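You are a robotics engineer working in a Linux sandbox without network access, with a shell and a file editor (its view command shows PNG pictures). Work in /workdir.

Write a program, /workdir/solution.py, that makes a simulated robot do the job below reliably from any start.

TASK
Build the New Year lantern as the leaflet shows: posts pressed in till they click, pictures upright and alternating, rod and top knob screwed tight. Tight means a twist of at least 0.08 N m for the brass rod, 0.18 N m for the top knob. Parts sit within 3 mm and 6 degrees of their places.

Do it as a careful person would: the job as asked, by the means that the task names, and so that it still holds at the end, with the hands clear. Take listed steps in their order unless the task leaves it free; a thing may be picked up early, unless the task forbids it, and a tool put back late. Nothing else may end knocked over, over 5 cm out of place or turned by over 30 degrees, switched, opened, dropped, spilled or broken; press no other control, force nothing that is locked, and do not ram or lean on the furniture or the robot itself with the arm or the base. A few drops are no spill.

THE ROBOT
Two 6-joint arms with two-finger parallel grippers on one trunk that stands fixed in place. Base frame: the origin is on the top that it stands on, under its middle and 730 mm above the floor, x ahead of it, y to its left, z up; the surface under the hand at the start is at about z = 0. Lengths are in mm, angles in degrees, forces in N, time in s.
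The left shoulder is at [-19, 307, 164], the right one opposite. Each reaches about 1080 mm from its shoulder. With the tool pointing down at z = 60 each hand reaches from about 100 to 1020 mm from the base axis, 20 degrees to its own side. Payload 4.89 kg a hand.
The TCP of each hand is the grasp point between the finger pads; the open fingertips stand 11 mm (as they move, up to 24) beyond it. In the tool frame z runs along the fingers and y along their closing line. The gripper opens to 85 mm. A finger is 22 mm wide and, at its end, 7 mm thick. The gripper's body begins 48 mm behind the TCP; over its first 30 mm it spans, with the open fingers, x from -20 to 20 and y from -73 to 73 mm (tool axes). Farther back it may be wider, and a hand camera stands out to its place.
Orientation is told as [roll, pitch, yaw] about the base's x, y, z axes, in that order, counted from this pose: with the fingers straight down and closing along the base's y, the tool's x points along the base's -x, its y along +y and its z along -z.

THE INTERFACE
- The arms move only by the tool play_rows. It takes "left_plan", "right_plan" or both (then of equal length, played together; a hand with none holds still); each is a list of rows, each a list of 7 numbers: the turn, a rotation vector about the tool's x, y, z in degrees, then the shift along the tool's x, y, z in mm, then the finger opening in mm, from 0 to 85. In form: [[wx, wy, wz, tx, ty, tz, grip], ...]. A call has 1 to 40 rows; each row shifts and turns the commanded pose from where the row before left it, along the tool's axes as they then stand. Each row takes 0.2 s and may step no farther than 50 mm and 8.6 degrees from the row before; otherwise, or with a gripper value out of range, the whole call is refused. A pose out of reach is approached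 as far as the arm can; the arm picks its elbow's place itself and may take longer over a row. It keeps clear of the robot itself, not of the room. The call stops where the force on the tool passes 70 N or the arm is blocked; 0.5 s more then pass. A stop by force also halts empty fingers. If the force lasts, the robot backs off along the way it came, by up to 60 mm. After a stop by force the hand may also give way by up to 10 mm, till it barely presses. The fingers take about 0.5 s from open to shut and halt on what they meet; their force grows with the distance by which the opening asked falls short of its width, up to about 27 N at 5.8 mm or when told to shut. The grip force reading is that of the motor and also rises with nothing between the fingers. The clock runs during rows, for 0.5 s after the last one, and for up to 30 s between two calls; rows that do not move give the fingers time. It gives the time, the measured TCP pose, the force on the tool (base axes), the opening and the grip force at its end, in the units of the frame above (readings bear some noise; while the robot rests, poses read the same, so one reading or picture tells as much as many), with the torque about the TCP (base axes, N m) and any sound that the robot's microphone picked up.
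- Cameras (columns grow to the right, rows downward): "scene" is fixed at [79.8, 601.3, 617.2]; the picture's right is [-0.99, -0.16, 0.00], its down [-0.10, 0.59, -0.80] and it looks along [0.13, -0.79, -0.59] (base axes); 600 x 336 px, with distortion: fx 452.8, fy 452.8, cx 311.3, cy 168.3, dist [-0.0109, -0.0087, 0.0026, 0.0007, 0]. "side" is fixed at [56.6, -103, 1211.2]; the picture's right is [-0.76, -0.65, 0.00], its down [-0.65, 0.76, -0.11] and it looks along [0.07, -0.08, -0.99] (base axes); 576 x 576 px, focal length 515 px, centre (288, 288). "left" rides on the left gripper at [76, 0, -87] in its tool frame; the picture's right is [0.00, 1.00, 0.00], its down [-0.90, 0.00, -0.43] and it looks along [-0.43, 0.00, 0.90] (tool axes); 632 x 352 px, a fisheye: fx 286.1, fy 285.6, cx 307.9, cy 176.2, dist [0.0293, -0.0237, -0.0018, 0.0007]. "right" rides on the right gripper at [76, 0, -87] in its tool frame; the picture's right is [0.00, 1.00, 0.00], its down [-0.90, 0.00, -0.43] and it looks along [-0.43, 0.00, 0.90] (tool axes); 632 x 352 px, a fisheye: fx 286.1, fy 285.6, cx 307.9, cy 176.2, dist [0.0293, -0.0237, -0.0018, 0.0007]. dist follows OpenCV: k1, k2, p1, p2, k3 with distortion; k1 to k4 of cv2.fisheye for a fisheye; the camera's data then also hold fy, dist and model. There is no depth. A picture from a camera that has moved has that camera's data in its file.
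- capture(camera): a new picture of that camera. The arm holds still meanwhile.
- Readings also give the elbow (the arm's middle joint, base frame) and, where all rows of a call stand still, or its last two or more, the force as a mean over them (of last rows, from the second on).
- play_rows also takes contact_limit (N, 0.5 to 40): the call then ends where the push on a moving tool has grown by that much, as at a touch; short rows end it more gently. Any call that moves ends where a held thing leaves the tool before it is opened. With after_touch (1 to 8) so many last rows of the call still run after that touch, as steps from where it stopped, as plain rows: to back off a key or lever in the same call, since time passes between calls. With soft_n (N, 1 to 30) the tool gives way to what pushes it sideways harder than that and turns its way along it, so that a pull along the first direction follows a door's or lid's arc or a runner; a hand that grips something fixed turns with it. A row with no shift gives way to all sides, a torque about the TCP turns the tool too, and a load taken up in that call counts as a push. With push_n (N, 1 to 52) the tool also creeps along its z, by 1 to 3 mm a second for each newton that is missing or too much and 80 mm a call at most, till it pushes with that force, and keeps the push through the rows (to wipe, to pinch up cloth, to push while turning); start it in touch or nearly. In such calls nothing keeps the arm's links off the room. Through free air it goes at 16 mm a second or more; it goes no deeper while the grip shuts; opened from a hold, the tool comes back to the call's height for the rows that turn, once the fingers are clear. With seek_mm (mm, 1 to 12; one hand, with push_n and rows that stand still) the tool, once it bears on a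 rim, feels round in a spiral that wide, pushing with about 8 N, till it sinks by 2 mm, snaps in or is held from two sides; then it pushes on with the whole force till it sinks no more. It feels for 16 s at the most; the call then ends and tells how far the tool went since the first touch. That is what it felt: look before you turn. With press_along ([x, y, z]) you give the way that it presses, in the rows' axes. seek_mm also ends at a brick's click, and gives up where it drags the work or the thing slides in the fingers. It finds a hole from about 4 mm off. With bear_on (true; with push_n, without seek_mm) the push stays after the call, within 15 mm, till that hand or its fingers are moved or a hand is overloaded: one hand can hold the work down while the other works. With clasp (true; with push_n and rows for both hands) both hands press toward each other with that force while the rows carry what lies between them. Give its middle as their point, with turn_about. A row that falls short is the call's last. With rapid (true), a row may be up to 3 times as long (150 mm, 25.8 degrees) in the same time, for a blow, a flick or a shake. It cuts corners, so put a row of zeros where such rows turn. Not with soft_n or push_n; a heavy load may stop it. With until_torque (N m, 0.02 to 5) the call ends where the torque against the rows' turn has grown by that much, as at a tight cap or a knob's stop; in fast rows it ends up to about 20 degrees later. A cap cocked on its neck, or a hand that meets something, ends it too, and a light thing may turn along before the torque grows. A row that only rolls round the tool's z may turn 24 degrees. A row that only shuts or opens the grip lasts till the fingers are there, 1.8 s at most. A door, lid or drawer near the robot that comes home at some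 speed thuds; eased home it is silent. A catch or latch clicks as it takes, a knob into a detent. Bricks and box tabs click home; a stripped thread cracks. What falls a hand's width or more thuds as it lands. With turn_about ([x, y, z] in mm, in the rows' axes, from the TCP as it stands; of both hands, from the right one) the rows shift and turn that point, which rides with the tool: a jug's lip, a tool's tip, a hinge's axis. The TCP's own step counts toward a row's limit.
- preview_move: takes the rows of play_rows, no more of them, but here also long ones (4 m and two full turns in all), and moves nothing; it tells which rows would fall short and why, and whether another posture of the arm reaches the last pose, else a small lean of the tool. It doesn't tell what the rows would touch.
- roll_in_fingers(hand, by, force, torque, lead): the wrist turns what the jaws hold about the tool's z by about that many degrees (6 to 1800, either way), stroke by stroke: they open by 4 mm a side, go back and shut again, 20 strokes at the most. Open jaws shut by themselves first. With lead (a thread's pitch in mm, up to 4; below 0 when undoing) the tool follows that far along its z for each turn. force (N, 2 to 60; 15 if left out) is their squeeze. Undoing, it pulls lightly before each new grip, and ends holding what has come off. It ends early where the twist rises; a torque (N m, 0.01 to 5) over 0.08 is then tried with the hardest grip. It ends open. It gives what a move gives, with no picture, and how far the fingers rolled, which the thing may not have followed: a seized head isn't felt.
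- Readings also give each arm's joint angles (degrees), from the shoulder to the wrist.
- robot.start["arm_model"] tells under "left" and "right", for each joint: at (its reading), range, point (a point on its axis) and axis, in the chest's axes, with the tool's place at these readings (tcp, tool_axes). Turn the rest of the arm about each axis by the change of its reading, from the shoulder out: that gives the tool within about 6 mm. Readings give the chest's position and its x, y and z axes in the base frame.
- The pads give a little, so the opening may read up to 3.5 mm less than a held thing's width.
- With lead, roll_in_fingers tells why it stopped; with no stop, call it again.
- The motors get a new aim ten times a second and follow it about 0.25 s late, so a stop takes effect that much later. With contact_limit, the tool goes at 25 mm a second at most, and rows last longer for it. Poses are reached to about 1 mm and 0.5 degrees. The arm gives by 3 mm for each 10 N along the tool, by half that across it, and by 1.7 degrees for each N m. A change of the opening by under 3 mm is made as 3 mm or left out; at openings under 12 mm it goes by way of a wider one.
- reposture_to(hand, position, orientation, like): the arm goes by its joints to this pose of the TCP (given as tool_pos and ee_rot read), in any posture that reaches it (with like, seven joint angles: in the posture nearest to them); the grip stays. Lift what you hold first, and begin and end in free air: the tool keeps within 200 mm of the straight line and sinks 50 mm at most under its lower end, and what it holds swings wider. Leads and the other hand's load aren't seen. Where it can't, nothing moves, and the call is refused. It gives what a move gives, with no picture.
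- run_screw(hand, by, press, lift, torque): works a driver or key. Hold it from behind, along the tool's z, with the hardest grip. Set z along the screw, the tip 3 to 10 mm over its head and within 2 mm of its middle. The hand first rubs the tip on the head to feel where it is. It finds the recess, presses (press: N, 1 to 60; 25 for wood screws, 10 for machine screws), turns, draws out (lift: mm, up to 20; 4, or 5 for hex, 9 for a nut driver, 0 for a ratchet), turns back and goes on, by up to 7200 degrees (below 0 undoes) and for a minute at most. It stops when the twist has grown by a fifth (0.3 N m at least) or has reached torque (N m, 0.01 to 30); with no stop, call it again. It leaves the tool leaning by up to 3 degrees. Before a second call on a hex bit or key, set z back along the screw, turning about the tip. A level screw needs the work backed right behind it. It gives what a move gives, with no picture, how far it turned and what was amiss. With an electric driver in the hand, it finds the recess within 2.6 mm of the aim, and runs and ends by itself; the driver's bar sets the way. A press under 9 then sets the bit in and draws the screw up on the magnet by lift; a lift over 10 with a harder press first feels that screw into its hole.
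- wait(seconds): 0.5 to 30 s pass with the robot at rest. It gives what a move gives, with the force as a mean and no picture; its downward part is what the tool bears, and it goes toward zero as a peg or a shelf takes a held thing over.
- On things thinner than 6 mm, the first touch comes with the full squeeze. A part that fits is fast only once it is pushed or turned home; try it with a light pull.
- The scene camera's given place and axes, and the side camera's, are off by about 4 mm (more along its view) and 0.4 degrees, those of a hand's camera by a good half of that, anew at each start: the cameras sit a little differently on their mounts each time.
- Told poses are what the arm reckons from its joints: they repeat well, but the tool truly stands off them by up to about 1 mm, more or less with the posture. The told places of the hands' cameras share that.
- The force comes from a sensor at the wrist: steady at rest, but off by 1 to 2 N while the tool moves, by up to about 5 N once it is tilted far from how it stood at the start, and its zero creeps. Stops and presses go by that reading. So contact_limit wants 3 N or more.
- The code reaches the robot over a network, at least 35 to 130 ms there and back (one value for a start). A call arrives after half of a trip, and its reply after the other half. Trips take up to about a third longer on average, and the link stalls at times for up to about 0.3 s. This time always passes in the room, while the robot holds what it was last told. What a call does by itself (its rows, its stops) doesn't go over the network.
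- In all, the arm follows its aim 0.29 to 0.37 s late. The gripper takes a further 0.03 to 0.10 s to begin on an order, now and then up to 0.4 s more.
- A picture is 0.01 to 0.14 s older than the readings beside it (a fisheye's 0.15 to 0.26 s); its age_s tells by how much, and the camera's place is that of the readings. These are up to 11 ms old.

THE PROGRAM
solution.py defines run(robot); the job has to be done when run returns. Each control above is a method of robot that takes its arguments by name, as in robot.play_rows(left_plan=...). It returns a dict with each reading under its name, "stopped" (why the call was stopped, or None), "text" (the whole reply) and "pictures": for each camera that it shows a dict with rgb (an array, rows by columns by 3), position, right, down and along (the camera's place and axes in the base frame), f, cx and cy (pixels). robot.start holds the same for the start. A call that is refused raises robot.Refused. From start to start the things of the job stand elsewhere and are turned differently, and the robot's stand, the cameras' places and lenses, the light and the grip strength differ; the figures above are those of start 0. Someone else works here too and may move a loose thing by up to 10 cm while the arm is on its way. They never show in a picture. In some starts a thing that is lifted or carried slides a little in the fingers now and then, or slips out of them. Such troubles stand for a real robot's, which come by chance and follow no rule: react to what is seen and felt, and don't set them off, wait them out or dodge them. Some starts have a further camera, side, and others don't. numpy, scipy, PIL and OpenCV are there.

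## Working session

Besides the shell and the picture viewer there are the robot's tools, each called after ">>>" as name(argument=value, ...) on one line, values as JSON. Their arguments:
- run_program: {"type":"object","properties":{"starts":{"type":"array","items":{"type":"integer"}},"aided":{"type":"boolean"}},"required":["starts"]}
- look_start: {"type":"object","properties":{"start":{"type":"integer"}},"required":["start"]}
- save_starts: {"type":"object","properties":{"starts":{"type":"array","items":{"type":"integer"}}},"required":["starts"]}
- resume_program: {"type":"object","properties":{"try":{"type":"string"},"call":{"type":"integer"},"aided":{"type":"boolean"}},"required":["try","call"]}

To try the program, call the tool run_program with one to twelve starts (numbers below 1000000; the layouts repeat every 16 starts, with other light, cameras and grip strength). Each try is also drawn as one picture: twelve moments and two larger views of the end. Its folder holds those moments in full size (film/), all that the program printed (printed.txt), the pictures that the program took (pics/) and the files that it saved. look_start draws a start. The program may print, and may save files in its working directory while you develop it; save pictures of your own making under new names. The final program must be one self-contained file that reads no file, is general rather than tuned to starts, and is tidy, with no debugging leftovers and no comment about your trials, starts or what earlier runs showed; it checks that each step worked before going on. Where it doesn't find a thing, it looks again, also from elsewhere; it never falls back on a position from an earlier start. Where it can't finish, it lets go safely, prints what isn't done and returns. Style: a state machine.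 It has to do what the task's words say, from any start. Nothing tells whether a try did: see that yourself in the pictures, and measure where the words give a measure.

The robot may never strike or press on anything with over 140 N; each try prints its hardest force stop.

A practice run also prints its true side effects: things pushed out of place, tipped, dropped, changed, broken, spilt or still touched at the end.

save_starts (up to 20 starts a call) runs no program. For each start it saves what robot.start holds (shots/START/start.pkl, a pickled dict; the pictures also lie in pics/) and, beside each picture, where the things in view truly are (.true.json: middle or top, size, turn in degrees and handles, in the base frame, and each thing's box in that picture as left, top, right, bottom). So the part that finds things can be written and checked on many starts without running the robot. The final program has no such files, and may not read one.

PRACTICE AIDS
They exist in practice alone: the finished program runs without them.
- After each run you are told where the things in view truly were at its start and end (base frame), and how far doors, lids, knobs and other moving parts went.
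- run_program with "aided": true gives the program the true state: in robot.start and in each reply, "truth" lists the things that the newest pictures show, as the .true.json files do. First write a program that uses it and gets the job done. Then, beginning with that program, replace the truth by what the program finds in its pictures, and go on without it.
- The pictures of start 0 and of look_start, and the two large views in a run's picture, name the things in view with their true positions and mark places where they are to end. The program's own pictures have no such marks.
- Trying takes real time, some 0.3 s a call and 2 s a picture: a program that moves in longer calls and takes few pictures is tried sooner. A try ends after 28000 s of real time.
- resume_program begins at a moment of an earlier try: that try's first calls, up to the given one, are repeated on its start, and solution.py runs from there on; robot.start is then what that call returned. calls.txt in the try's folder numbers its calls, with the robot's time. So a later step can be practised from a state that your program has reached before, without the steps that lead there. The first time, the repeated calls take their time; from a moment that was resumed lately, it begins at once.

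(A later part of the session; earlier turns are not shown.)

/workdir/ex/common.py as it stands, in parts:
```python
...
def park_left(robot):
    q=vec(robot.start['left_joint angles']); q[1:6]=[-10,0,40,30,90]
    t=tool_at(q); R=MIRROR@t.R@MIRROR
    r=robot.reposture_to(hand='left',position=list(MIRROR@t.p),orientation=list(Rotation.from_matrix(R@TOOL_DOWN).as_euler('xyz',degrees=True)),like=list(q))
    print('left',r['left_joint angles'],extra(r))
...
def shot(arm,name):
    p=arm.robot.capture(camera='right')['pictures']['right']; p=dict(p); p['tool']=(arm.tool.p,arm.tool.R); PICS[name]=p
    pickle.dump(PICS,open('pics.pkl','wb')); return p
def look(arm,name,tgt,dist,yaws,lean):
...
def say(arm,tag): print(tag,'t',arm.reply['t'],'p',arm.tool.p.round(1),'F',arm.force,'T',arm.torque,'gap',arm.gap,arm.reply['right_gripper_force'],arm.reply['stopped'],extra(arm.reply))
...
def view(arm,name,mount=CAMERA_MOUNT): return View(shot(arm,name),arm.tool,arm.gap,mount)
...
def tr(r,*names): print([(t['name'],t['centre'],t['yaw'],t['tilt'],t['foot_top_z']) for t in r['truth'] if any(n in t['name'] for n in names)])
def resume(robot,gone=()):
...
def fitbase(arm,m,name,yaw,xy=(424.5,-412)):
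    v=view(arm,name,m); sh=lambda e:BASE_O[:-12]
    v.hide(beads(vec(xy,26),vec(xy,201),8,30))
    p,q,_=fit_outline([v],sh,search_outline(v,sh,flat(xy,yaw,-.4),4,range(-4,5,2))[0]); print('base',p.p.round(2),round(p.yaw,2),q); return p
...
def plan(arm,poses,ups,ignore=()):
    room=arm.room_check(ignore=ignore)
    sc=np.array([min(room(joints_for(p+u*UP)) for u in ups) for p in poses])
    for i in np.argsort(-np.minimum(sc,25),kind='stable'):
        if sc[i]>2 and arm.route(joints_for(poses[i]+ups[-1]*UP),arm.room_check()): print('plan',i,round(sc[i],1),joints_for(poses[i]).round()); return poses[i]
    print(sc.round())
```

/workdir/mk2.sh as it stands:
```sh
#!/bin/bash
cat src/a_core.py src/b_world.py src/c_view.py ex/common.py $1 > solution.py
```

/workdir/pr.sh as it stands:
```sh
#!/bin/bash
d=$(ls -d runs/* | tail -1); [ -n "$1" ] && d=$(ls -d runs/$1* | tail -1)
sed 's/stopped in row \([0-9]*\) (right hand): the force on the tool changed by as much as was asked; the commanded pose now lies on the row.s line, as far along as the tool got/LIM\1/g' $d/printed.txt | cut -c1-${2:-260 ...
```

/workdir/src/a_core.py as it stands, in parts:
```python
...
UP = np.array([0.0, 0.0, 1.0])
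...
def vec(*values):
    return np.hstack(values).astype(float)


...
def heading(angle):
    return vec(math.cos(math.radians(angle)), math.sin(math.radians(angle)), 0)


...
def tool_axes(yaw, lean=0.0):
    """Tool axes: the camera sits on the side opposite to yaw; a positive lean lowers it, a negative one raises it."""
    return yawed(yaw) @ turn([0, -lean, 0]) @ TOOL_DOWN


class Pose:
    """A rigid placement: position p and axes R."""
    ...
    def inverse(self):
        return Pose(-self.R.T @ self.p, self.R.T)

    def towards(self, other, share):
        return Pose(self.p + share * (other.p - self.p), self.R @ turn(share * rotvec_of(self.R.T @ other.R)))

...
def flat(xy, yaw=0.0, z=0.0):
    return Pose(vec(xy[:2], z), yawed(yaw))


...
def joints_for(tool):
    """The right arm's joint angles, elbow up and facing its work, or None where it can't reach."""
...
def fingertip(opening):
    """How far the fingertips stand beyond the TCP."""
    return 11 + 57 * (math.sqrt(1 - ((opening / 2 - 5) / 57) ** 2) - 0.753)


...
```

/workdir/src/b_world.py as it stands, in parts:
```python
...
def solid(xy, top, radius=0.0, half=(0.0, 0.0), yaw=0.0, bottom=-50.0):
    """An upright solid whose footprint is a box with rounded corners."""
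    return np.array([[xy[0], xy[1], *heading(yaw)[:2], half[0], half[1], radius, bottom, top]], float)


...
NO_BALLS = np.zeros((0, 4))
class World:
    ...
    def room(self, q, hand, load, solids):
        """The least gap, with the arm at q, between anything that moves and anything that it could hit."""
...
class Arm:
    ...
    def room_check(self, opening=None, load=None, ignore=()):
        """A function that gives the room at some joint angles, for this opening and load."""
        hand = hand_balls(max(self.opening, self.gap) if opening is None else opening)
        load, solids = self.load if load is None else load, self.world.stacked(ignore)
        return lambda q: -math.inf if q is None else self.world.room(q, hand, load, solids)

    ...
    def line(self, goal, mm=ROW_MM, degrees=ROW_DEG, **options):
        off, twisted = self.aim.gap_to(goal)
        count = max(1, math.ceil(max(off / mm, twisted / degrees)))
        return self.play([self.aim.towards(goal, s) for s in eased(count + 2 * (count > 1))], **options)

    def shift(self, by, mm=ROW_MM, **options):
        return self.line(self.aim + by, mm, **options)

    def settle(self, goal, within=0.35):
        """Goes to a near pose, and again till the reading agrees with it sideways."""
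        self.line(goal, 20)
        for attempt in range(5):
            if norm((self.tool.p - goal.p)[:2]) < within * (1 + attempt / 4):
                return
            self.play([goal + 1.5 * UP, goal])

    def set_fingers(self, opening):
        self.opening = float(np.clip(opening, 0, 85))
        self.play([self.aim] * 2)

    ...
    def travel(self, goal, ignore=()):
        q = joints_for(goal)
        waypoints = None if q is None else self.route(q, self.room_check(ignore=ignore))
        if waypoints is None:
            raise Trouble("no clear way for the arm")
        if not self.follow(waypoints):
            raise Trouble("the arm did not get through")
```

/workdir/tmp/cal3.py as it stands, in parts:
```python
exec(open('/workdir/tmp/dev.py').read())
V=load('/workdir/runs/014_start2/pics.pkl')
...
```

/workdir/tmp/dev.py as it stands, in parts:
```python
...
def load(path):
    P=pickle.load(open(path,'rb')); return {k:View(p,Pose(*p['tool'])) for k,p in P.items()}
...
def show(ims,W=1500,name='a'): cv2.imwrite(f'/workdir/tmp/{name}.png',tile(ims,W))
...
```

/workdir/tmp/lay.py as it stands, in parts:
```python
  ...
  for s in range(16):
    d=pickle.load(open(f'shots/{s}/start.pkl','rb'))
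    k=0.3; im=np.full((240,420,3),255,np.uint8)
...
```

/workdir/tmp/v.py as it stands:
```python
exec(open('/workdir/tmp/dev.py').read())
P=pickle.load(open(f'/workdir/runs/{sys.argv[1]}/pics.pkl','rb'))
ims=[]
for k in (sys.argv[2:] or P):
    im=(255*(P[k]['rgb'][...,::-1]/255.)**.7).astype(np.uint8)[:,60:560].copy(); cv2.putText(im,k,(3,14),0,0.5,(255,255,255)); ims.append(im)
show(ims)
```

```bash
cd /workdir; ./pr.sh
```

```text
base [ 4.2412e+02 -4.1200e+02 -4.0000e-01] -5.56 0.8745874587458746
plan 3 7.4 [ -83.  -32.    0.  147.  115.   90. -128.]
grip t 351.2 p [ 222.2 -630.1  116. ] F [-0.3 -0.1  0.4] T [ 0.02 -0.05  0.  ] gap 14.1 26.0 None []
plan 5 18.9 [-18.  -1.   0. 126. 125.  90.  18.]
hover t 363.4 p [ 493.5 -418.5  135.8] F [-0.3 -0.1  0.1] T [ 0.01 -0.05  0.01] gap 14.1 25.8 None []
touch t 365.6 p [ 494.5 -418.9  122.2] F [-0.3  0.5  0.8] T [-0.1 -0.1  0. ] gap 14.1 25.9 LIM8 ["LIM8"]
press t 367.8 p [ 494.  -418.9  120.9] F [ 0.5  0.  -2.8] T [-0.03 -0.18  0.01] gap 14.1 26.1 LIM8 ['heard: snap', "LIM8"]
push t 370.5 p [ 495.3 -419.3   83.7] F [-7.2  0.8 39.4] T [ 0.17  0.15 -0.02] gap 13.4 25.4 None []
[('lantern base', [424.0, -412.0, 19.0], -6.0, 0, [0.0, 37.0]), ('lantern post', [494.0, -419.0, 74.0], 88.0, 0, [15.0, 132.0]), ('lantern post', [222.0, -670.0, 69.0], 180.0, 0, [10.0, 127.0]), ('lantern post', [221.0, -710.0, 69.0], 180.0, 0, [10.0, 127.0])]
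base [ 4.2437e+02 -4.1225e+02 -4.0000e-01] -5.48 0.9016393442622951
plan 6 20.7 [ -73.  -25.    0.  144.  119.   90. -163.]
grip t 385.9 p [ 263.8 -629.9  116.7] F [ 0.   0.  -0.4] T [-0.01 -0.13  0.01] gap 14.1 26.0 None []
plan 4 19.2 [-10.  -5.   0. 129. 125.  90. -95.]
hover t 399.9 p [ 464.7 -355.1  135.3] F [-0.7  0.  -0.3] T [ 0.   -0.11  0.  ] gap 13.4 25.7 None []
touch t 402.1 p [ 465.  -355.   122.6] F [-0.4 -0.4  0.9] T [ 0.06 -0.07  0.02] gap 13.4 25.1 LIM8 ["LIM8"]
press t 405.6 p [ 465.1 -355.4  111.7] F [-5.2  0.7 16.7] T [0.04 0.02 0.02] gap 13.4 25.9 None ['heard: snap']
push t 408.3 p [ 465.5 -355.2   83.9] F [-9.4 -0.5 48.3] T [0.19 0.44 0.01] gap 13.4 26.2 None []
[('lantern base', [424.0, -412.0, 19.0], -6.0, 0, [0.0, 37.0]), ('lantern post', [494.0, -419.0, 74.0], 88.0, 0, [15.0, 132.0]), ('lantern post', [221.0, -670.0, 69.0], 180.0, 0, [10.0, 127.0]), ('lantern post', [221.0, -710.0, 69.0], 180.0, 0, [10.0, 127.0])]
base [ 4.2469e+02 -4.1190e+02 -4.0000e-01] -5.63 0.8290598290598291
plan 3 7.4 [ -84.  -24.    0.  144.  120.   90. -129.]
grip t 425.4 p [ 221.9 -670.4  116. ] F [-0.8 -0.5  0. ] T [ 0.07 -0.12 -0.01] gap 14.1 25.7 None []
plan 4 19.4 [ -11.  -16.    0.  138.  122.   90. -155.]
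hover t 438.2 p [ 395.7 -348.1  136.1] F [-0.5 -0.1 -0.2] T [ 0.01 -0.06  0.  ] gap 13.4 25.8 None []
touch t 440.4 p [ 395.3 -347.9  120.9] F [-1.5  0.5 -1.5] T [ 0.14 -0.08  0.04] gap 13.4 25.6 LIM8 ['heard: snap', "LIM8"]
press t 443.7 p [ 397.4 -349.1  113.6] F [-5.1 -0.8 19.9] T [0.1  0.06 0.01] gap 13.4 26.1 None []
push t 446.4 p [ 398.  -349.3   83.5] F [-10.1  -3.7  46.8] T [0.02 0.35 0.03] gap 13.4 25.8 None []
[('lantern base', [425.0, -412.0, 19.0], -6.0, 0, [0.0, 37.0]), ('lantern post', [494.0, -419.0, 74.0], 87.0, 0, [15.0, 132.0]), ('lantern post', [396.0, -348.0, 74.0], -92.0, 0, [15.0, 132.0]), ('lantern post', [221.0, -710.0, 69.0], 180.0, 0, [10.0, 127.0])]
base [ 4.2451e+02 -4.1184e+02 -4.0000e-01] -5.9 0.7894736842105263
plan 6 20.7 [ -75.  -19.    0.  141.  122.   90. -165.]
grip t 463.1 p [ 264.2 -670.   115.6] F [-0.2 -0.5 -0.5] T [ 0.08 -0.12  0.02] gap 14.1 25.6 None []
plan 4 19.1 [-24. -26.   0. 143. 118.  90. 132.]
hover t 479.7 p [ 354.8 -405.   136.5] F [-0.3 -0.3 -0.4] T [ 0.06 -0.06  0.02] gap 14.1 25.8 None []
touch t 481.9 p [ 355.1 -405.3  122. ] F [ 0.1 -0.3  1.5] T [ 0.05 -0.01  0.02] gap 14.1 26.0 LIM8 ["LIM8"]
push12 t 484.2 p [ 355.  -404.9  120.6] F [-3.   0.3 11.6] T [ 0.13 -0.01  0.04] gap 14.1 25.7 None ['heard: snap']
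push24 t 486.5 p [ 355.6 -404.2  114. ] F [-2.5  0.6 18.7] T [0.1  0.03 0.01] gap 14.1 25.9 None []
push36 t 488.8 p [ 355.9 -404.4   86.9] F [-0.7  3.3 15.2] T [ 0.04 -0.05  0.02] gap 14.1 25.5 None []
push48 t 491.1 p [ 356.4 -404.4   83.5] F [-8.6  6.3 47.9] T [0.19 0.27 0.02] gap 14.1 25.9 None []
[('lantern base', [425.0, -412.0, 19.0], -6.0, 0, [0.0, 37.0]), ('lantern post', [494.0, -419.0, 74.0], 87.0, 0, [15.0, 132.0]), ('lantern post', [396.0, -348.0, 74.0], -92.0, 0, [15.0, 132.0]), ('lantern post', [221.0, -710.0, 69.0], 180.0, 0, [10.0, 127.0])]
base [ 4.248e+02 -4.118e+02 -4.000e-01] -5.88 0.7166666666666667
plan 0 23.4 [-85. -17.   0. 140. 123.  90. -85.]
grip t 508.1 p [ 221.5 -710.1  116.5] F [-0.6  0.2  0. ] T [ 0.   -0.08  0.  ] gap 14.1 25.3 None []
plan 5 19.3 [-33. -19.   0. 140. 121.  90. 123.]
hover t 521.1 p [ 383.5 -468.5  135.3] F [-0.9 -0.2 -0.2] T [ 0.02 -0.14  0.01] gap 14.1 25.6 None []
touch t 523.3 p [ 383.5 -468.7  122.7] F [-0.6  0.1  1.5] T [-0.07 -0.13  0.01] gap 14.1 25.8 LIM8 ["LIM8"]
push12 t 525.6 p [ 384.3 -469.1  122.4] F [-1.   0.3 11.2] T [ 0.04 -0.09  0.01] gap 14.1 26.2 None []
push24 t 527.9 p [ 384.8 -469.   114.4] F [-1.1  1.5 17.3] T [ 0.07 -0.01  0.01] gap 14.1 25.9 None []
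push36 t 530.2 p [ 384.1 -468.8   88. ] F [-0.8  0.3 14.8] T [ 0.07 -0.05  0.02] gap 13.4 26.1 None []
push48 t 532.5 p [ 384.6 -468.9   83.4] F [-10.    5.5  47.9] T [0.13 0.1  0.03] gap 13.4 26.0 None ['heard: snap']
[('lantern base', [425.0, -412.0, 19.0], -6.0, 0, [0.0, 37.0]), ('lantern post', [494.0, -419.0, 74.0], 88.0, 0, [15.0, 132.0]), ('lantern post', [396.0, -348.0, 74.0], -92.0, 0, [15.0, 132.0]), ('lantern post', [384.0, -469.0, 74.0], 35.0, 0, [15.0, 132.0])]
base [ 4.2485e+02 -4.1208e+02 -4.0000e-01] -5.66 0.7800829875518672
plan 0 49.2 [-77. -13.   0. 137. 124.  90. -77.]
grip t 549.4 p [ 264.3 -709.9  116.3] F [-0.7 -0.4  0. ] T [ 0.11 -0.1   0.01] gap 14.1 25.9 None []
plan 5 19.5 [-28.  -7.   0. 131. 125.  90.  68.]
hover t 561.8 p [ 453.4 -475.7  135.8] F [-0.6  0.2  0. ] T [-0.03 -0.1   0.02] gap 13.4 25.8 None []
touch t 564.0 p [ 453.6 -475.9  122.5] F [ 0.2 -1.   0.4] T [ 0.1  -0.12  0.  ] gap 13.4 26.2 LIM8 ["LIM8"]
push12 t 566.2 p [ 454.5 -476.   122. ] F [-1.5  0.4 13. ] T [0.1  0.05 0.01] gap 13.4 26.4 None []
push24 t 568.5 p [ 454.3 -475.9  115.6] F [-2.8  0.8 19.5] T [0.09 0.04 0.  ] gap 13.4 26.0 None ['heard: snap']
push36 t 570.9 p [ 454.2 -476.1   85.7] F [-6.  -1.4 14. ] T [ 0.05 -0.03  0.02] gap 13.4 25.3 None []
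push48 t 573.1 p [ 454.3 -476.    83.3] F [-13.9   2.8  48.9] T [0.11 0.22 0.  ] gap 13.4 25.5 None []
[('lantern base', [425.0, -412.0, 19.0], -6.0, 0, [0.0, 37.0]), ('lantern post', [495.0, -419.0, 74.0], 88.0, 0, [15.0, 132.0]), ('lantern post', [396.0, -348.0, 74.0], -92.0, 0, [15.0, 132.0]), ('lantern post', [384.0, -469.0, 74.0], 35.0, 0, [15.0, 132.0])]
base [ 4.2489e+02 -4.1242e+02 -4.0000e-01] -5.43 0.6919831223628692
runs/017_start2
272 577.4 s capture
```

```bash
cd /workdir; cat >> ex/common.py <<'E'
def corner(lean,opening): return fingertip(opening)*math.cos(math.radians(lean))+11*abs(math.sin(math.radians(lean)))
def grip_at(xy,low,yaw,lean,width):
    R=tool_axes(yaw,lean); spot=vec(np.sign(lean)*min(7,abs(lean)/5),0,fingertip(width)-4)
    return Pose(vec(xy[:2]-(R@spot)[:2],low+corner(lean,width)),R)
E
cat > ex/m6.py <<'E'
def run(robot):
    w,arm,m=resume(robot,('light ring','shade tube','posts')); w.solids['tube']=solid((424,-412),106,28)
    arm.set_fingers(52); arm.travel(Pose((424,-412,260),tool_axes(0))); base=fitbase(arm,m,'b0',-6)
    for k in range(6): w.solids[f'set{k}']=np.vstack([solid(base(70*heading(60*k)),116,7),solid(base(70*heading(60*k)),132,4)])
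    crown=flat((475,-148),-7)
    for lean in (0,10,-10,20,-20,30,-30):
        g=grip_at(vec(60.6,0),1.5,90,lean,34.7); room=arm.room_check(46)
        print(lean,[round(min(room(joints_for(flat(base.p,base.yaw+30+60*k,116+u)@g)) for u in (0,30,60)),1) if joints_for(flat(base.p,base.yaw+30+60*k,116)@g) is not None else None for k in range(6)])
    rel=grip_at(vec(60.6,0),1.5,90,-25,34.7)
    g=plan(arm,[crown@flat((0,0),30+60*k)@rel for k in range(6)],(0,40,80),ignore=['lantern crown'])
    arm.travel(g+100*UP); view(arm,'crown_over',m); arm.settle(g); arm.set_fingers(0); say(arm,'grip'); view(arm,'crown_grip',m)
    del w.solids['lantern crown']; arm.shift(10*UP,4); arm.shift(215*UP); say(arm,'up'); view(arm,'crown_held',m)
    g=plan(arm,[flat(base.p,base.yaw+30+60*k,115.6)@rel for k in range(6)],(0,40,110),opening=46) if 0 else None
    arm.opening=0; room=arm.room_check(46)
    c=[flat(base.p,base.yaw+30+60*k,115.6)@rel for k in range(6)]
    g=max(c,key=lambda p:min(room(joints_for(p+u*UP)) for u in (0,40,110)))
    arm.travel(g+110*UP); arm.line(g+22*UP,20); arm.settle(g+22*UP); view(arm,'crown_hover',m)
    arm.line(g-4*UP,3,contact_limit=5); say(arm,'touch'); print(g.p); view(arm,'crown_on',m)
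    arm.set_fingers(46); arm.shift(120*UP); tr(robot.capture(camera='right'),'crown','base'); w.solids['crown']=solid(base.p,126,90)
    base=fitbase(arm,m,'b1',base.yaw)
    for i,(xy,side) in enumerate(zip([(270.9,-90.8),(272.5,-126.6),(274.2,-162.4),(275.9,-198.2),(277.4,-234),(279,-270)],(0,2,4,1,3,5))):
        arm.set_fingers(16); name=f'pane{i}'; pane=flat(xy,2.7,6)
        lean=(-20,-20,-20,20,20,20)[i]
        rel=grip_at(vec(0,0),126-15,0,lean,4)
        g=plan(arm,[pane@flat((0,0),y)@rel for y in (0,180)],(0,40,80),ignore=[name])
        arm.travel(g+80*UP); view(arm,name+'_over',m); arm.line(g+25*UP); view(arm,name+'_near',m); arm.settle(g); arm.set_fingers(0); say(arm,'grip'); view(arm,name+'_grip',m)
        del w.solids[name]; arm.shift(25*UP,6); arm.shift(130*UP); arm.load=np.vstack([np.c_[rel.inverse()([(x,0,z) for x in (-20,0,20) for z in (6,40,80)]),np.full(9,6)]])
        c=[base@flat(60.6*heading(30+60*side),120+60*side+y,20)@rel for y in (0,180)]
        ld=arm.load; arm.load=NO_BALLS; g=plan(arm,c,(0,40,80,135)); arm.load=ld
        arm.travel(g+135*UP); arm.line(g+111*UP,10); arm.settle(g+111*UP); view(arm,name+'_hover',m)
        arm.line(g+95*UP,3,contact_limit=4); say(arm,'slot'); view(arm,name+'_slot',m)
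        arm.line(g-5*UP,5,contact_limit=4); say(arm,'touch'); print(g.p); view(arm,name+'_in',m)
        arm.set_fingers(14); arm.load=NO_BALLS; arm.shift(100*UP); tr(robot.capture(camera='right'),'pane')
        w.solids[f'in{i}']=solid(base(60.6*heading(30+60*side)),146,0,(26,2),base.yaw+120+60*side)
E
./mk2.sh ex/m6.py
```

```text
(no output)
```

>>> resume_program(try="017_start2", call=272, aided=true)

```text
start 2: the program crashed; ended at 629 s after 39 calls; force stops 0; side effects: none; picture: runs/018_start2/film.png
truly, at the start (base frame, mm): lantern base middle [359.0, -442.0, 19.0], turned -12.0 degrees; light ring middle [366.0, -871.0, 10.0], turned 89.0 degrees; shade tube middle [145.0, -237.0, 35.0], turned 46.0 degrees; lantern crown middle [475.0, -148.0, 5.0], turned -7.0 degrees; blossom pane middle [271.0, -91.0, 69.0], turned 3.0 degrees; blossom pane middle [273.0, -127.0, 69.0], turned 3.0 degrees; blossom pane middle [274.0, -162.0, 69.0], turned 3.0 degrees; bamboo pane middle [276.0, -198.0, 69.0], turned 3.0 degrees; bamboo pane middle [277.0, -234.0, 69.0], turned 3.0 degrees; bamboo pane middle [279.0, -270.0, 69.0], turned 3.0 degrees; lantern roof middle [415.0, -657.0, 28.0], turned -180.0 degrees; jade ring middle [159.0, -602.0, 5.0], turned -76.0 degrees; brass rod middle [243.0, -752.0, 92.0], turned 180.0 degrees; lantern post middle [222.0, -630.0, 69.0], turned 180.0 degrees; lantern post middle [222.0, -670.0, 69.0], turned 180.0 degrees; lantern post middle [221.0, -710.0, 69.0], turned 180.0 degrees
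truly, at the end (base frame, mm): lantern base middle [424.0, -410.0, 19.0], turned -7.0 degrees; light ring middle [424.0, -410.0, 36.0], turned -153.0 degrees; shade tube middle [424.0, -411.0, 71.0], turned 54.0 degrees; lantern crown middle [424.0, -410.0, 121.0], turned 113.0 degrees; blossom pane middle [465.0, -125.0, 2.0], turned 99.0 degrees; blossom pane middle [273.0, -127.0, 69.0], turned 3.0 degrees; blossom pane middle [274.0, -162.0, 69.0], turned 3.0 degrees; bamboo pane middle [276.0, -198.0, 69.0], turned 3.0 degrees; bamboo pane middle [277.0, -234.0, 69.0], turned 3.0 degrees; bamboo pane middle [279.0, -270.0, 69.0], turned 3.0 degrees; lantern roof middle [415.0, -657.0, 28.0], turned -180.0 degrees; jade ring middle [159.0, -602.0, 5.0], turned -76.0 degrees; brass rod middle [424.0, -410.0, 114.0], turned -86.0 degrees; lantern post middle [494.0, -418.0, 74.0], turned 98.0 degrees; lantern post middle [396.0, -346.0, 74.0], turned -82.0 degrees; lantern post middle [383.0, -466.0, 74.0], turned 30.0 degrees
base [ 4.2390e+02 -4.1156e+02 -4.0000e-01] -5.76 0.6666666666666666
0 [-6.5, None, -6.3, -6.6, -6.5, -6.6]
10 [-6.7, None, -6.0, -6.1, -6.5, -6.8]
-10 [-6.0, None, -6.5, -6.8, -6.7, -6.3]
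20 [-1.3, None, -0.8, -1.1, -1.5, -1.6]
-20 [-0.9, None, -1.0, -1.4, -1.6, -1.4]
30 [1.8, None, 2.5, 2.3, 1.8, 1.6]
-30 [2.4, None, 2.1, 1.7, 1.6, 2.0]
plan 4 21.8 [  7.  22.   0. 112. 109.  84.  13.]
grip t 589.8 p [ 471.4 -208.7   28.3] F [ 0.8 -0.9 -0.2] T [ 0.05  0.08 -0.05] gap 34.9 26.2 None []
up t 593.7 p [ 470.4 -208.3  253.3] F [ 0.6 -0.7 -1.5] T [ 0.03  0.07 -0.05] gap 34.9 26.0 None []
touch t 605.5 p [ 477.9 -382.3  144.2] F [-0.2 -0.9  1. ] T [ 0.22 -0.06  0.03] gap 34.9 26.0 stopped in row 11 (right hand): the force on the tool changed by as much as was asked; the commanded pose now lies on the row's line, as far along as the tool got ["stopped in row 11 (right hand): the force on the tool changed by as much as was asked; the commanded pose now lies on the row's line, as far along as the tool got"]
[ 477.59130943 -383.21240588  143.25095462]
[('lantern base', [424.0, -410.0, 19.0], -7.0, 0, [0.0, 37.0]), ('lantern crown', [424.0, -410.0, 121.0], 113.0, 0, [116.0, 126.0])]
base [ 4.2450e+02 -4.1017e+02 -4.0000e-01] -5.7 0.4
plan 0 14.1 [ 31.  -2.   0. 120. 101.  81.  27.]
grip t 623.5 p [274.  -91.  144.2] F [ 0.6 -1.  -0.2] T [ 0.09  0.08 -0.07] gap 3.8 22.2 None []
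plan 0 6.3 [  -3.   -6.    0.  130.  133.  108. -119.]
Traceback (most recent call last):
  File "solution.py", line 716, in run
    arm.travel(g+135*UP); arm.line(g+111*UP,10); arm.settle(g+111*UP); view(arm,name+'_hover',m)
    ~~~~~~~~~~^^^^^^^^^^
  File "solution.py", line 384, in travel
    raise Trouble("the arm did not get through")
<run_path>.Trouble: the arm did not get through
```

```bash
cd /workdir; ./pr.sh "" 200 | grep -v "^\[('b"
```

```text
base [ 4.2390e+02 -4.1156e+02 -4.0000e-01] -5.76 0.6666666666666666
0 [-6.5, None, -6.3, -6.6, -6.5, -6.6]
10 [-6.7, None, -6.0, -6.1, -6.5, -6.8]
-10 [-6.0, None, -6.5, -6.8, -6.7, -6.3]
20 [-1.3, None, -0.8, -1.1, -1.5, -1.6]
-20 [-0.9, None, -1.0, -1.4, -1.6, -1.4]
30 [1.8, None, 2.5, 2.3, 1.8, 1.6]
-30 [2.4, None, 2.1, 1.7, 1.6, 2.0]
plan 4 21.8 [  7.  22.   0. 112. 109.  84.  13.]
grip t 589.8 p [ 471.4 -208.7   28.3] F [ 0.8 -0.9 -0.2] T [ 0.05  0.08 -0.05] gap 34.9 26.2 None []
up t 593.7 p [ 470.4 -208.3  253.3] F [ 0.6 -0.7 -1.5] T [ 0.03  0.07 -0.05] gap 34.9 26.0 None []
touch t 605.5 p [ 477.9 -382.3  144.2] F [-0.2 -0.9  1. ] T [ 0.22 -0.06  0.03] gap 34.9 26.0 LIM11 ["LIM11"]
[ 477.59130943 -383.21240588  143.25095462]
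[('lantern base', [424.0, -410.0, 19.0], -7.0, 0, [0.0, 37.0]), ('lantern crown', [424.0, -410.0, 121.0], 113.0, 0, [116.0, 126.0])]
base [ 4.2450e+02 -4.1017e+02 -4.0000e-01] -5.7 0.4
plan 0 14.1 [ 31.  -2.   0. 120. 101.  81.  27.]
grip t 623.5 p [274.  -91.  144.2] F [ 0.6 -1.  -0.2] T [ 0.09  0.08 -0.07] gap 3.8 22.2 None []
plan 0 6.3 [  -3.   -6.    0.  130.  133.  108. -119.]
Traceback (most recent call last):
  File "solution.py", line 716, in run
    arm.travel(g+135*UP); arm.line(g+111*UP,10); arm.settle(g+111*UP); view(arm,name+'_hover',m)
    ~~~~~~~~~~^^^^^^^^^^
  File "solution.py", line 384, in travel
    raise Trouble("the arm did not get through")
<run_path>.Trouble: the arm did not get through
runs/018_start2
311 629.4 s play_rows
```

```bash
cd /workdir; ls runs/018_start2 runs/018_start2/film; tail -8 runs/018_start2/calls.txt; python tmp/v.py 018_start2 crown_grip crown_held crown_hover pane0_over pane0_near pane0_grip
```

```text
runs/018_start2:
calls.txt
film
film.png
pics
pics.pkl
printed.txt
solution.py

runs/018_start2/film:
00_336s.png
01_355s.png
02_374s.png
03_394s.png
04_418s.png
05_443s.png
06_501s.png
07_529s.png
08_558s.png
09_588s.png
10_620s.png
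11_629s.png
304 620.0 s play_rows
305 621.1 s play_rows
306 622.2 s play_rows
307 623.5 s play_rows
308 623.6 s capture
309 625.7 s play_rows
310 627.4 s play_rows
311 629.4 s play_rows
```

View /workdir/tmp/a.png

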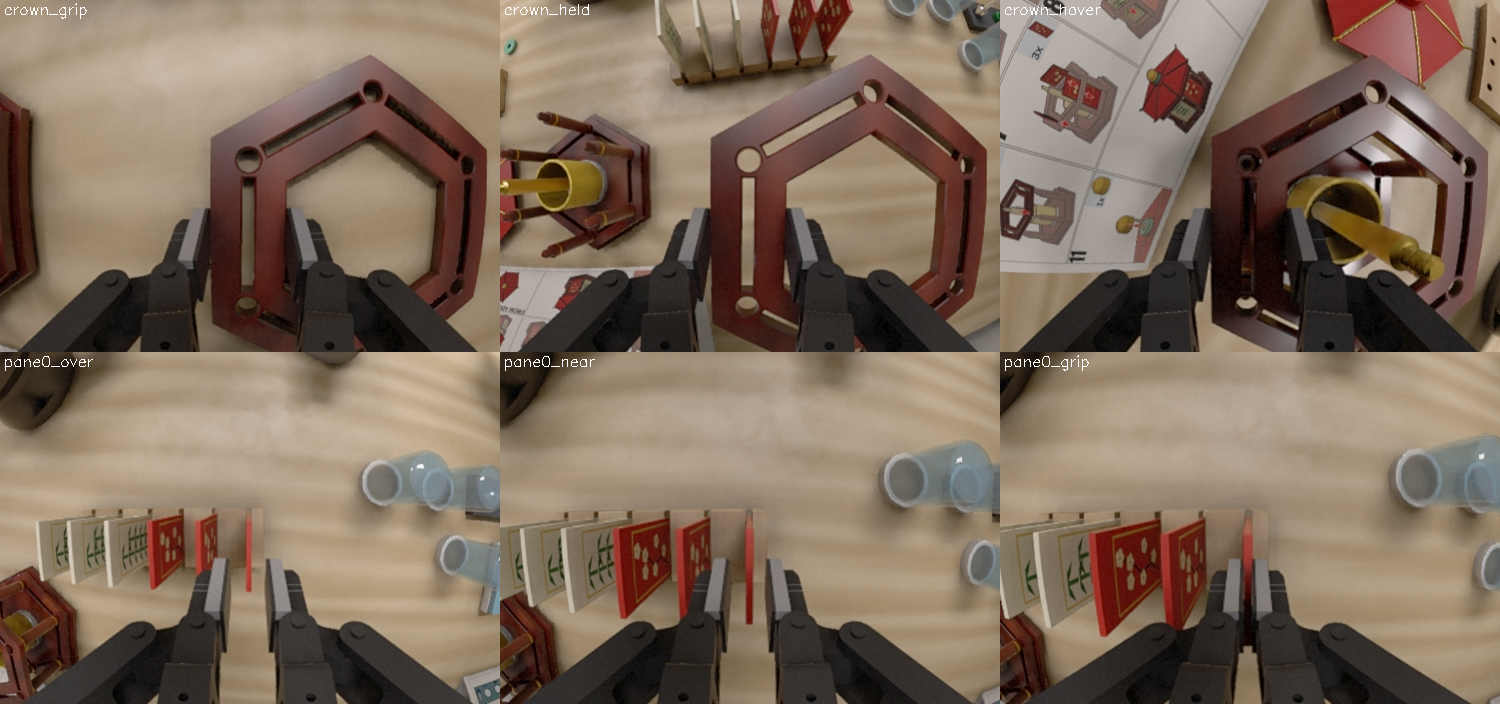

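View /workdir/runs/018_start2/film.png

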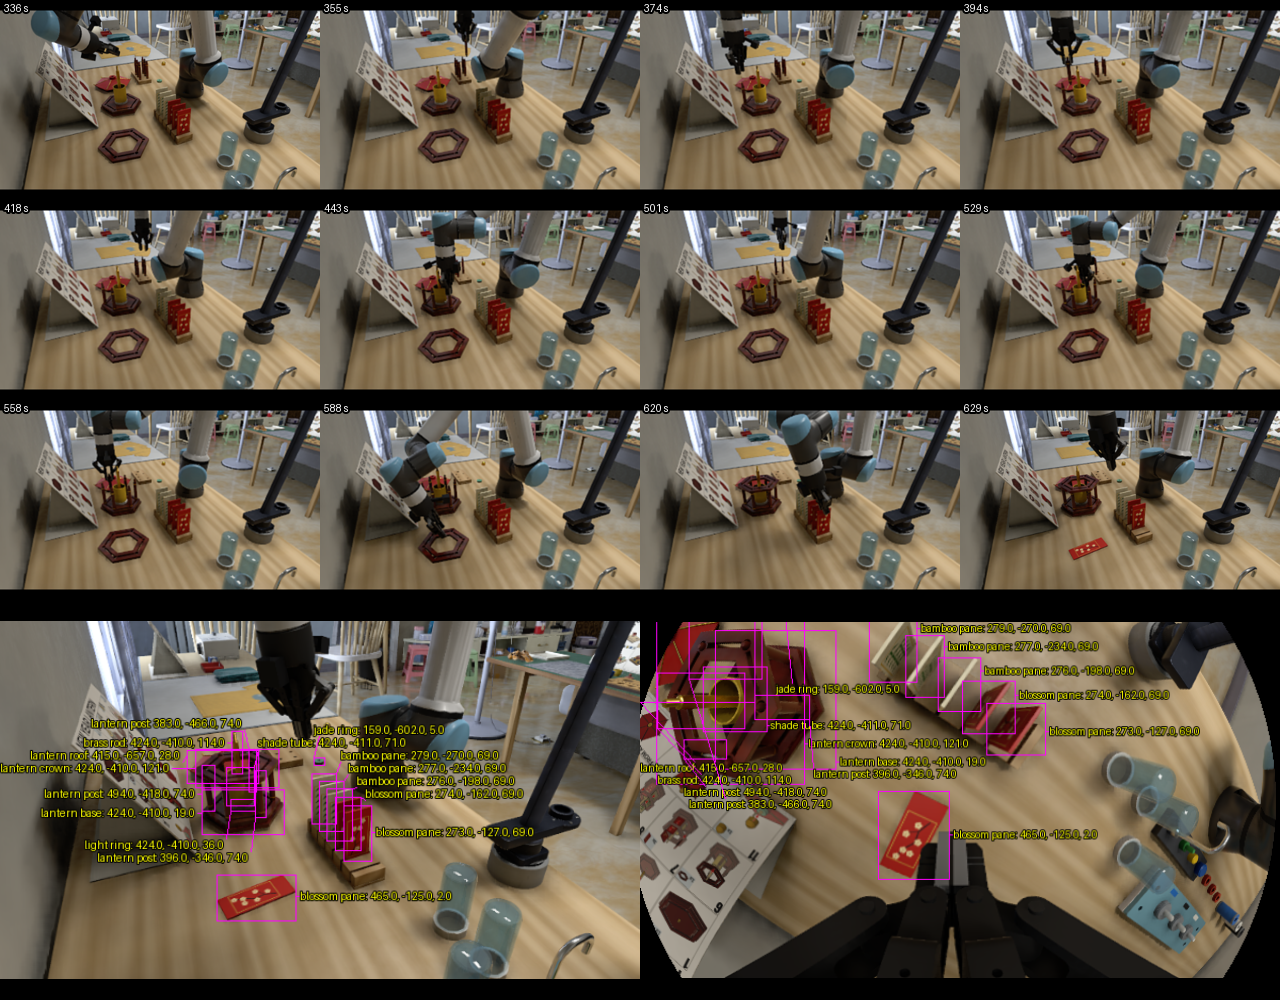

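```bash
cd /workdir; cat > ex/m7.py <<'E'
def run(robot):
    w,arm,m=resume(robot,('light ring','shade tube','posts','lantern crown')); w.solids['crown']=solid((424,-410),132,90); del w.solids['pane0']
    arm.opening=0; say(arm,'start')
    arm.shift(25*UP,6); arm.shift(130*UP,15); view(arm,'up',m); say(arm,'up')
    g=Pose((440,-300,300),tool_axes(116,-20)); a=arm.aim
    for k in range(1,7):
        arm.line(a.towards(g,k/6),15,3); say(arm,'mv'); view(arm,f'mv{k}',m)
E
./mk2.sh ex/m7.py
```

```text
(no output)
```

>>> resume_program(try="018_start2", call=308, aided=true)

```text
start 2: the program ran to its end; ended at 645 s after 15 calls; force stops 0; side effects: ln pane0 is still touched; picture: runs/019_start2/film.png
truly, at the start (base frame, mm): lantern base middle [359.0, -442.0, 19.0], turned -12.0 degrees; light ring middle [366.0, -871.0, 10.0], turned 89.0 degrees; shade tube middle [145.0, -237.0, 35.0], turned 46.0 degrees; lantern crown middle [475.0, -148.0, 5.0], turned -7.0 degrees; blossom pane middle [271.0, -91.0, 69.0], turned 3.0 degrees; blossom pane middle [273.0, -127.0, 69.0], turned 3.0 degrees; blossom pane middle [274.0, -162.0, 69.0], turned 3.0 degrees; bamboo pane middle [276.0, -198.0, 69.0], turned 3.0 degrees; bamboo pane middle [277.0, -234.0, 69.0], turned 3.0 degrees; bamboo pane middle [279.0, -270.0, 69.0], turned 3.0 degrees; lantern roof middle [415.0, -657.0, 28.0], turned -180.0 degrees; jade ring middle [159.0, -602.0, 5.0], turned -76.0 degrees; brass rod middle [243.0, -752.0, 92.0], turned 180.0 degrees; lantern post middle [222.0, -630.0, 69.0], turned 180.0 degrees; lantern post middle [222.0, -670.0, 69.0], turned 180.0 degrees; lantern post middle [221.0, -710.0, 69.0], turned 180.0 degrees
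truly, at the end (base frame, mm): lantern base middle [425.0, -412.0, 19.0], turned -6.0 degrees; light ring middle [425.0, -412.0, 36.0], turned -166.0 degrees; shade tube middle [425.0, -412.0, 71.0], turned 16.0 degrees; lantern crown middle [474.0, -148.0, 5.0], turned -7.0 degrees; blossom pane middle [442.0, -302.0, 225.0], turned 116.0 degrees; blossom pane middle [273.0, -127.0, 69.0], turned 3.0 degrees; blossom pane middle [274.0, -163.0, 69.0], turned 3.0 degrees; bamboo pane middle [276.0, -199.0, 69.0], turned 3.0 degrees; bamboo pane middle [277.0, -235.0, 69.0], turned 3.0 degrees; bamboo pane middle [279.0, -271.0, 69.0], turned 3.0 degrees; lantern roof middle [415.0, -657.0, 28.0], turned -180.0 degrees; jade ring middle [159.0, -602.0, 5.0], turned -76.0 degrees; brass rod middle [425.0, -412.0, 114.0], turned -85.0 degrees; lantern post middle [494.0, -419.0, 74.0], turned 99.0 degrees; lantern post middle [396.0, -348.0, 74.0], turned -81.0 degrees; lantern post middle [384.0, -469.0, 74.0], turned 31.0 degrees
start t 624.0 p [273.9 -92.  140.2] F [ 0.9 -0.6 -0.1] T [ 0.16  0.13 -0.08] gap 3.8 21.6 None ['taken']
up t 629.0 p [274.9 -91.9 295.2] F [ 1.  -1.1 -1. ] T [ 0.12  0.14 -0.08] gap 3.8 22.0 None []
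mv t 631.6 p [ 302.3 -126.4  296.2] F [ 0.8 -0.9 -0.8] T [ 0.08  0.1  -0.06] gap 3.8 22.2 None []
mv t 634.2 p [ 329.7 -161.5  296.2] F [ 0.4 -0.6 -0.2] T [ 0.06  0.04 -0.08] gap 3.8 22.9 None []
mv t 636.8 p [ 357.7 -195.5  297.3] F [ 0.5 -1.2 -0.3] T [ 0.16  0.05 -0.07] gap 3.8 21.7 None []
mv t 639.4 p [ 384.9 -230.1  298.5] F [ 0.5 -1.2 -0.2] T [ 0.17  0.05 -0.06] gap 3.8 22.0 None []
mv t 642.0 p [ 413.2 -265.   299.2] F [-0.3 -0.5 -0.2] T [ 0.08 -0.05 -0.01] gap 3.8 22.5 None []
mv t 644.6 p [ 440.3 -299.4  300.3] F [-1.1 -0.2  0.1] T [ 0.05 -0.15  0.03] gap 3.8 21.8 None []
```

```bash
cd /workdir; python - <<'E'
exec(open('/workdir/tmp/dev.py').read())
ims=[]
for s in range(16):
    d=pickle.load(open(f'shots/{s}/start.pkl','rb')); p=d['pictures']['side']
    gx=np.arange(800,-150,-3.6); gy=np.arange(450,-1200,-3.6)
    Q=np.stack([*np.meshgrid(gx,gy,indexing='ij'),np.zeros((len(gx),len(gy)))],-1)-vec(p['position'])
    R=np.stack([p[k] for k in ('right','down','along')],1); L=Q@R
    uv=(L[...,:2]/L[...,2:]*p['f']+[p['cx'],p['cy']]).astype(np.float32)
    im=cv2.remap(np.asarray(p['rgb']),uv[...,0],uv[...,1],cv2.INTER_LINEAR)[...,::-1].copy(); cv2.putText(im,str(s),(3,20),0,0.7,(255,255,0),2); ims.append(im)
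show(ims,1900)
E
```

```text
(no output)
```

View /workdir/tmp/a.png

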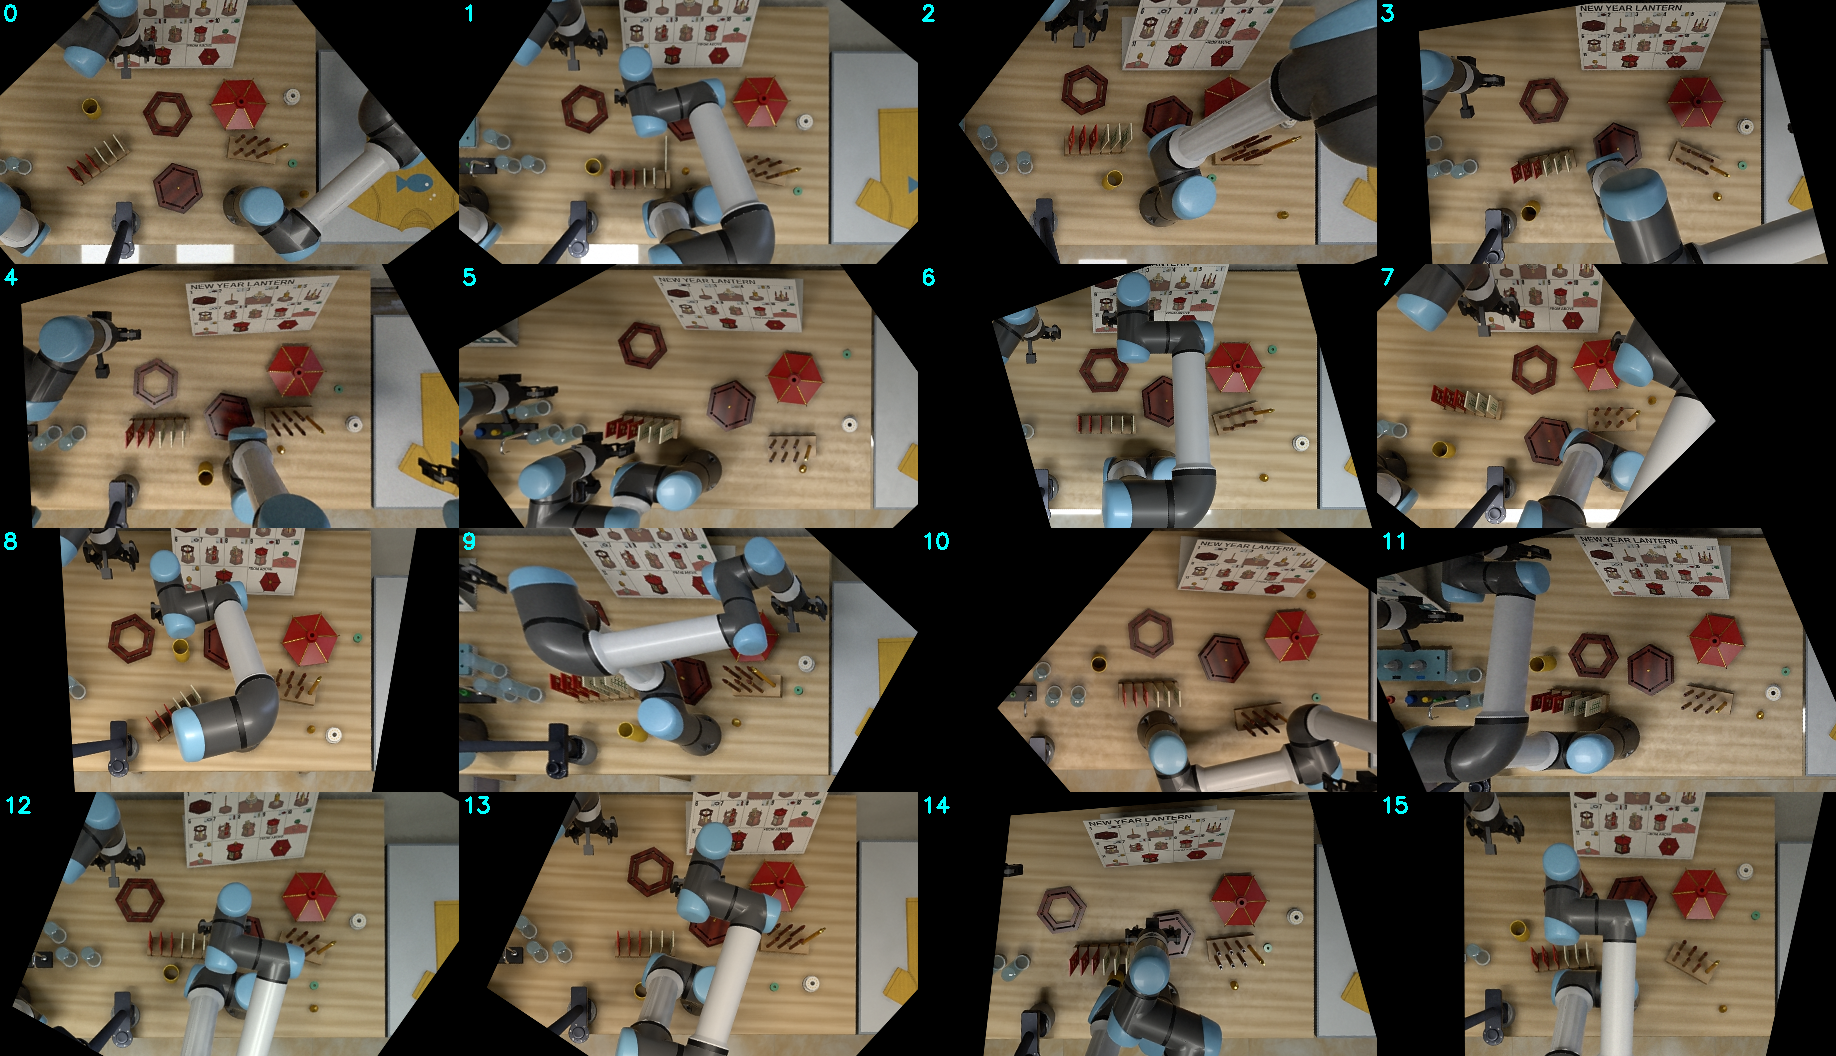

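```bash
cd /workdir; python - <<'E'
s=open('ex/m6.py').read()
a=s.index("    for lean in (0,10"); b=s.index("    rel=grip_at(vec(60.6,0),1.5")
s=s[:a]+s[b:]
s=s.replace("1.5,90,-25,34.7","1.5,90,-33,34.7").replace("arm.set_fingers(46)","arm.set_fingers(42)").replace("126-15","126-17")
s=s.replace("arm.travel(g+135*UP); ","""
        try: arm.travel(g+135*UP)
        except Trouble: say(arm,'LOST'); arm.load=NO_BALLS; continue
        """)
s+='''
    for name,xy,low,width,dz,lift in (('lantern roof',(415,-657),45,32,126,95),('jade ring',(159,-602),1,30,182,40),('knob',(28,-862),2,26,192,30)):
        arm.set_fingers(width+20); lean=-25 if 'jade' in name else 0
        rel=grip_at(vec(0,0),low,0,lean,width)
        g=plan(arm,[flat(xy,y)@rel for y in range(0,360,15)],(0,40,80),ignore=[name])
        arm.travel(g+80*UP); view(arm,name+'_over',m); arm.settle(g); view(arm,name+'_at',m); arm.set_fingers(0); say(arm,'grip'); view(arm,name+'_grip',m)
        del w.solids[name]; arm.shift(10*UP,4); arm.shift(230*UP); say(arm,'up')
        held=g.inverse()@flat(xy,0)
        c=[flat(base.p,base.yaw+60*k,dz)@held.inverse() for k in range(6)]
        g=plan(arm,c,(0,lift),ignore=['rod'])
        try: arm.travel(g+(225-dz)*UP)
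        except Trouble: say(arm,'LOST'); continue
        view(arm,name+'_above',m); arm.line(g+(205-dz)*UP,10); arm.settle(g+(205-dz)*UP); view(arm,name+'_hover',m)
        arm.line(g-20*UP,4,contact_limit=5); say(arm,'touch'); print(g.p); view(arm,name+'_on',m)
        if name=='knob':
            for k in range(4):
                r=robot.roll_in_fingers(hand='right',by=720,force=15,torque=0.22,lead=1.25); arm.reply=r; say(arm,'roll'); tr(robot.capture(camera='right'),'base','roof','jade','rod','crown')
                if r['stopped']: break
            arm.aim=arm.tool
        arm.set_fingers(width+14); arm.shift(80*UP); view(arm,name+'_done',m); tr(robot.capture(camera='right'),'base','roof','jade','rod','crown')
    look(arm,'side1',vec(base.p[:2],130),260,[90,100,110,120,135,-90],55)
'''
open('ex/m6.py','w').write(s)
E
./mk2.sh ex/m6.py; sed -i 's/^sed .*$/sed -E "s\/stopped in row ([0-9]*) .right hand.: the force on the tool changed by as much as was asked; the commanded pose now lies on the row.s line, as far along as the tool got\/LIM\\\\1\/g" $d\/printed.txt | cut -c1-${2:-260}; echo $d; tail -1 $d\/calls.txt/' pr.sh; cat pr.sh
```

```text
#!/bin/bash
d=$(ls -d runs/* | tail -1); [ -n "$1" ] && d=$(ls -d runs/$1* | tail -1)
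sed -E "s/stopped in row ([0-9]*) .right hand.: the force on the tool changed by as much as was asked; the commanded pose now lies on the row.s line, as far along as the tool got/LIM\\1/g" $d/printed.txt | cut -c1-${2:-260}; echo $d; tail -1 $d/calls.txt
```

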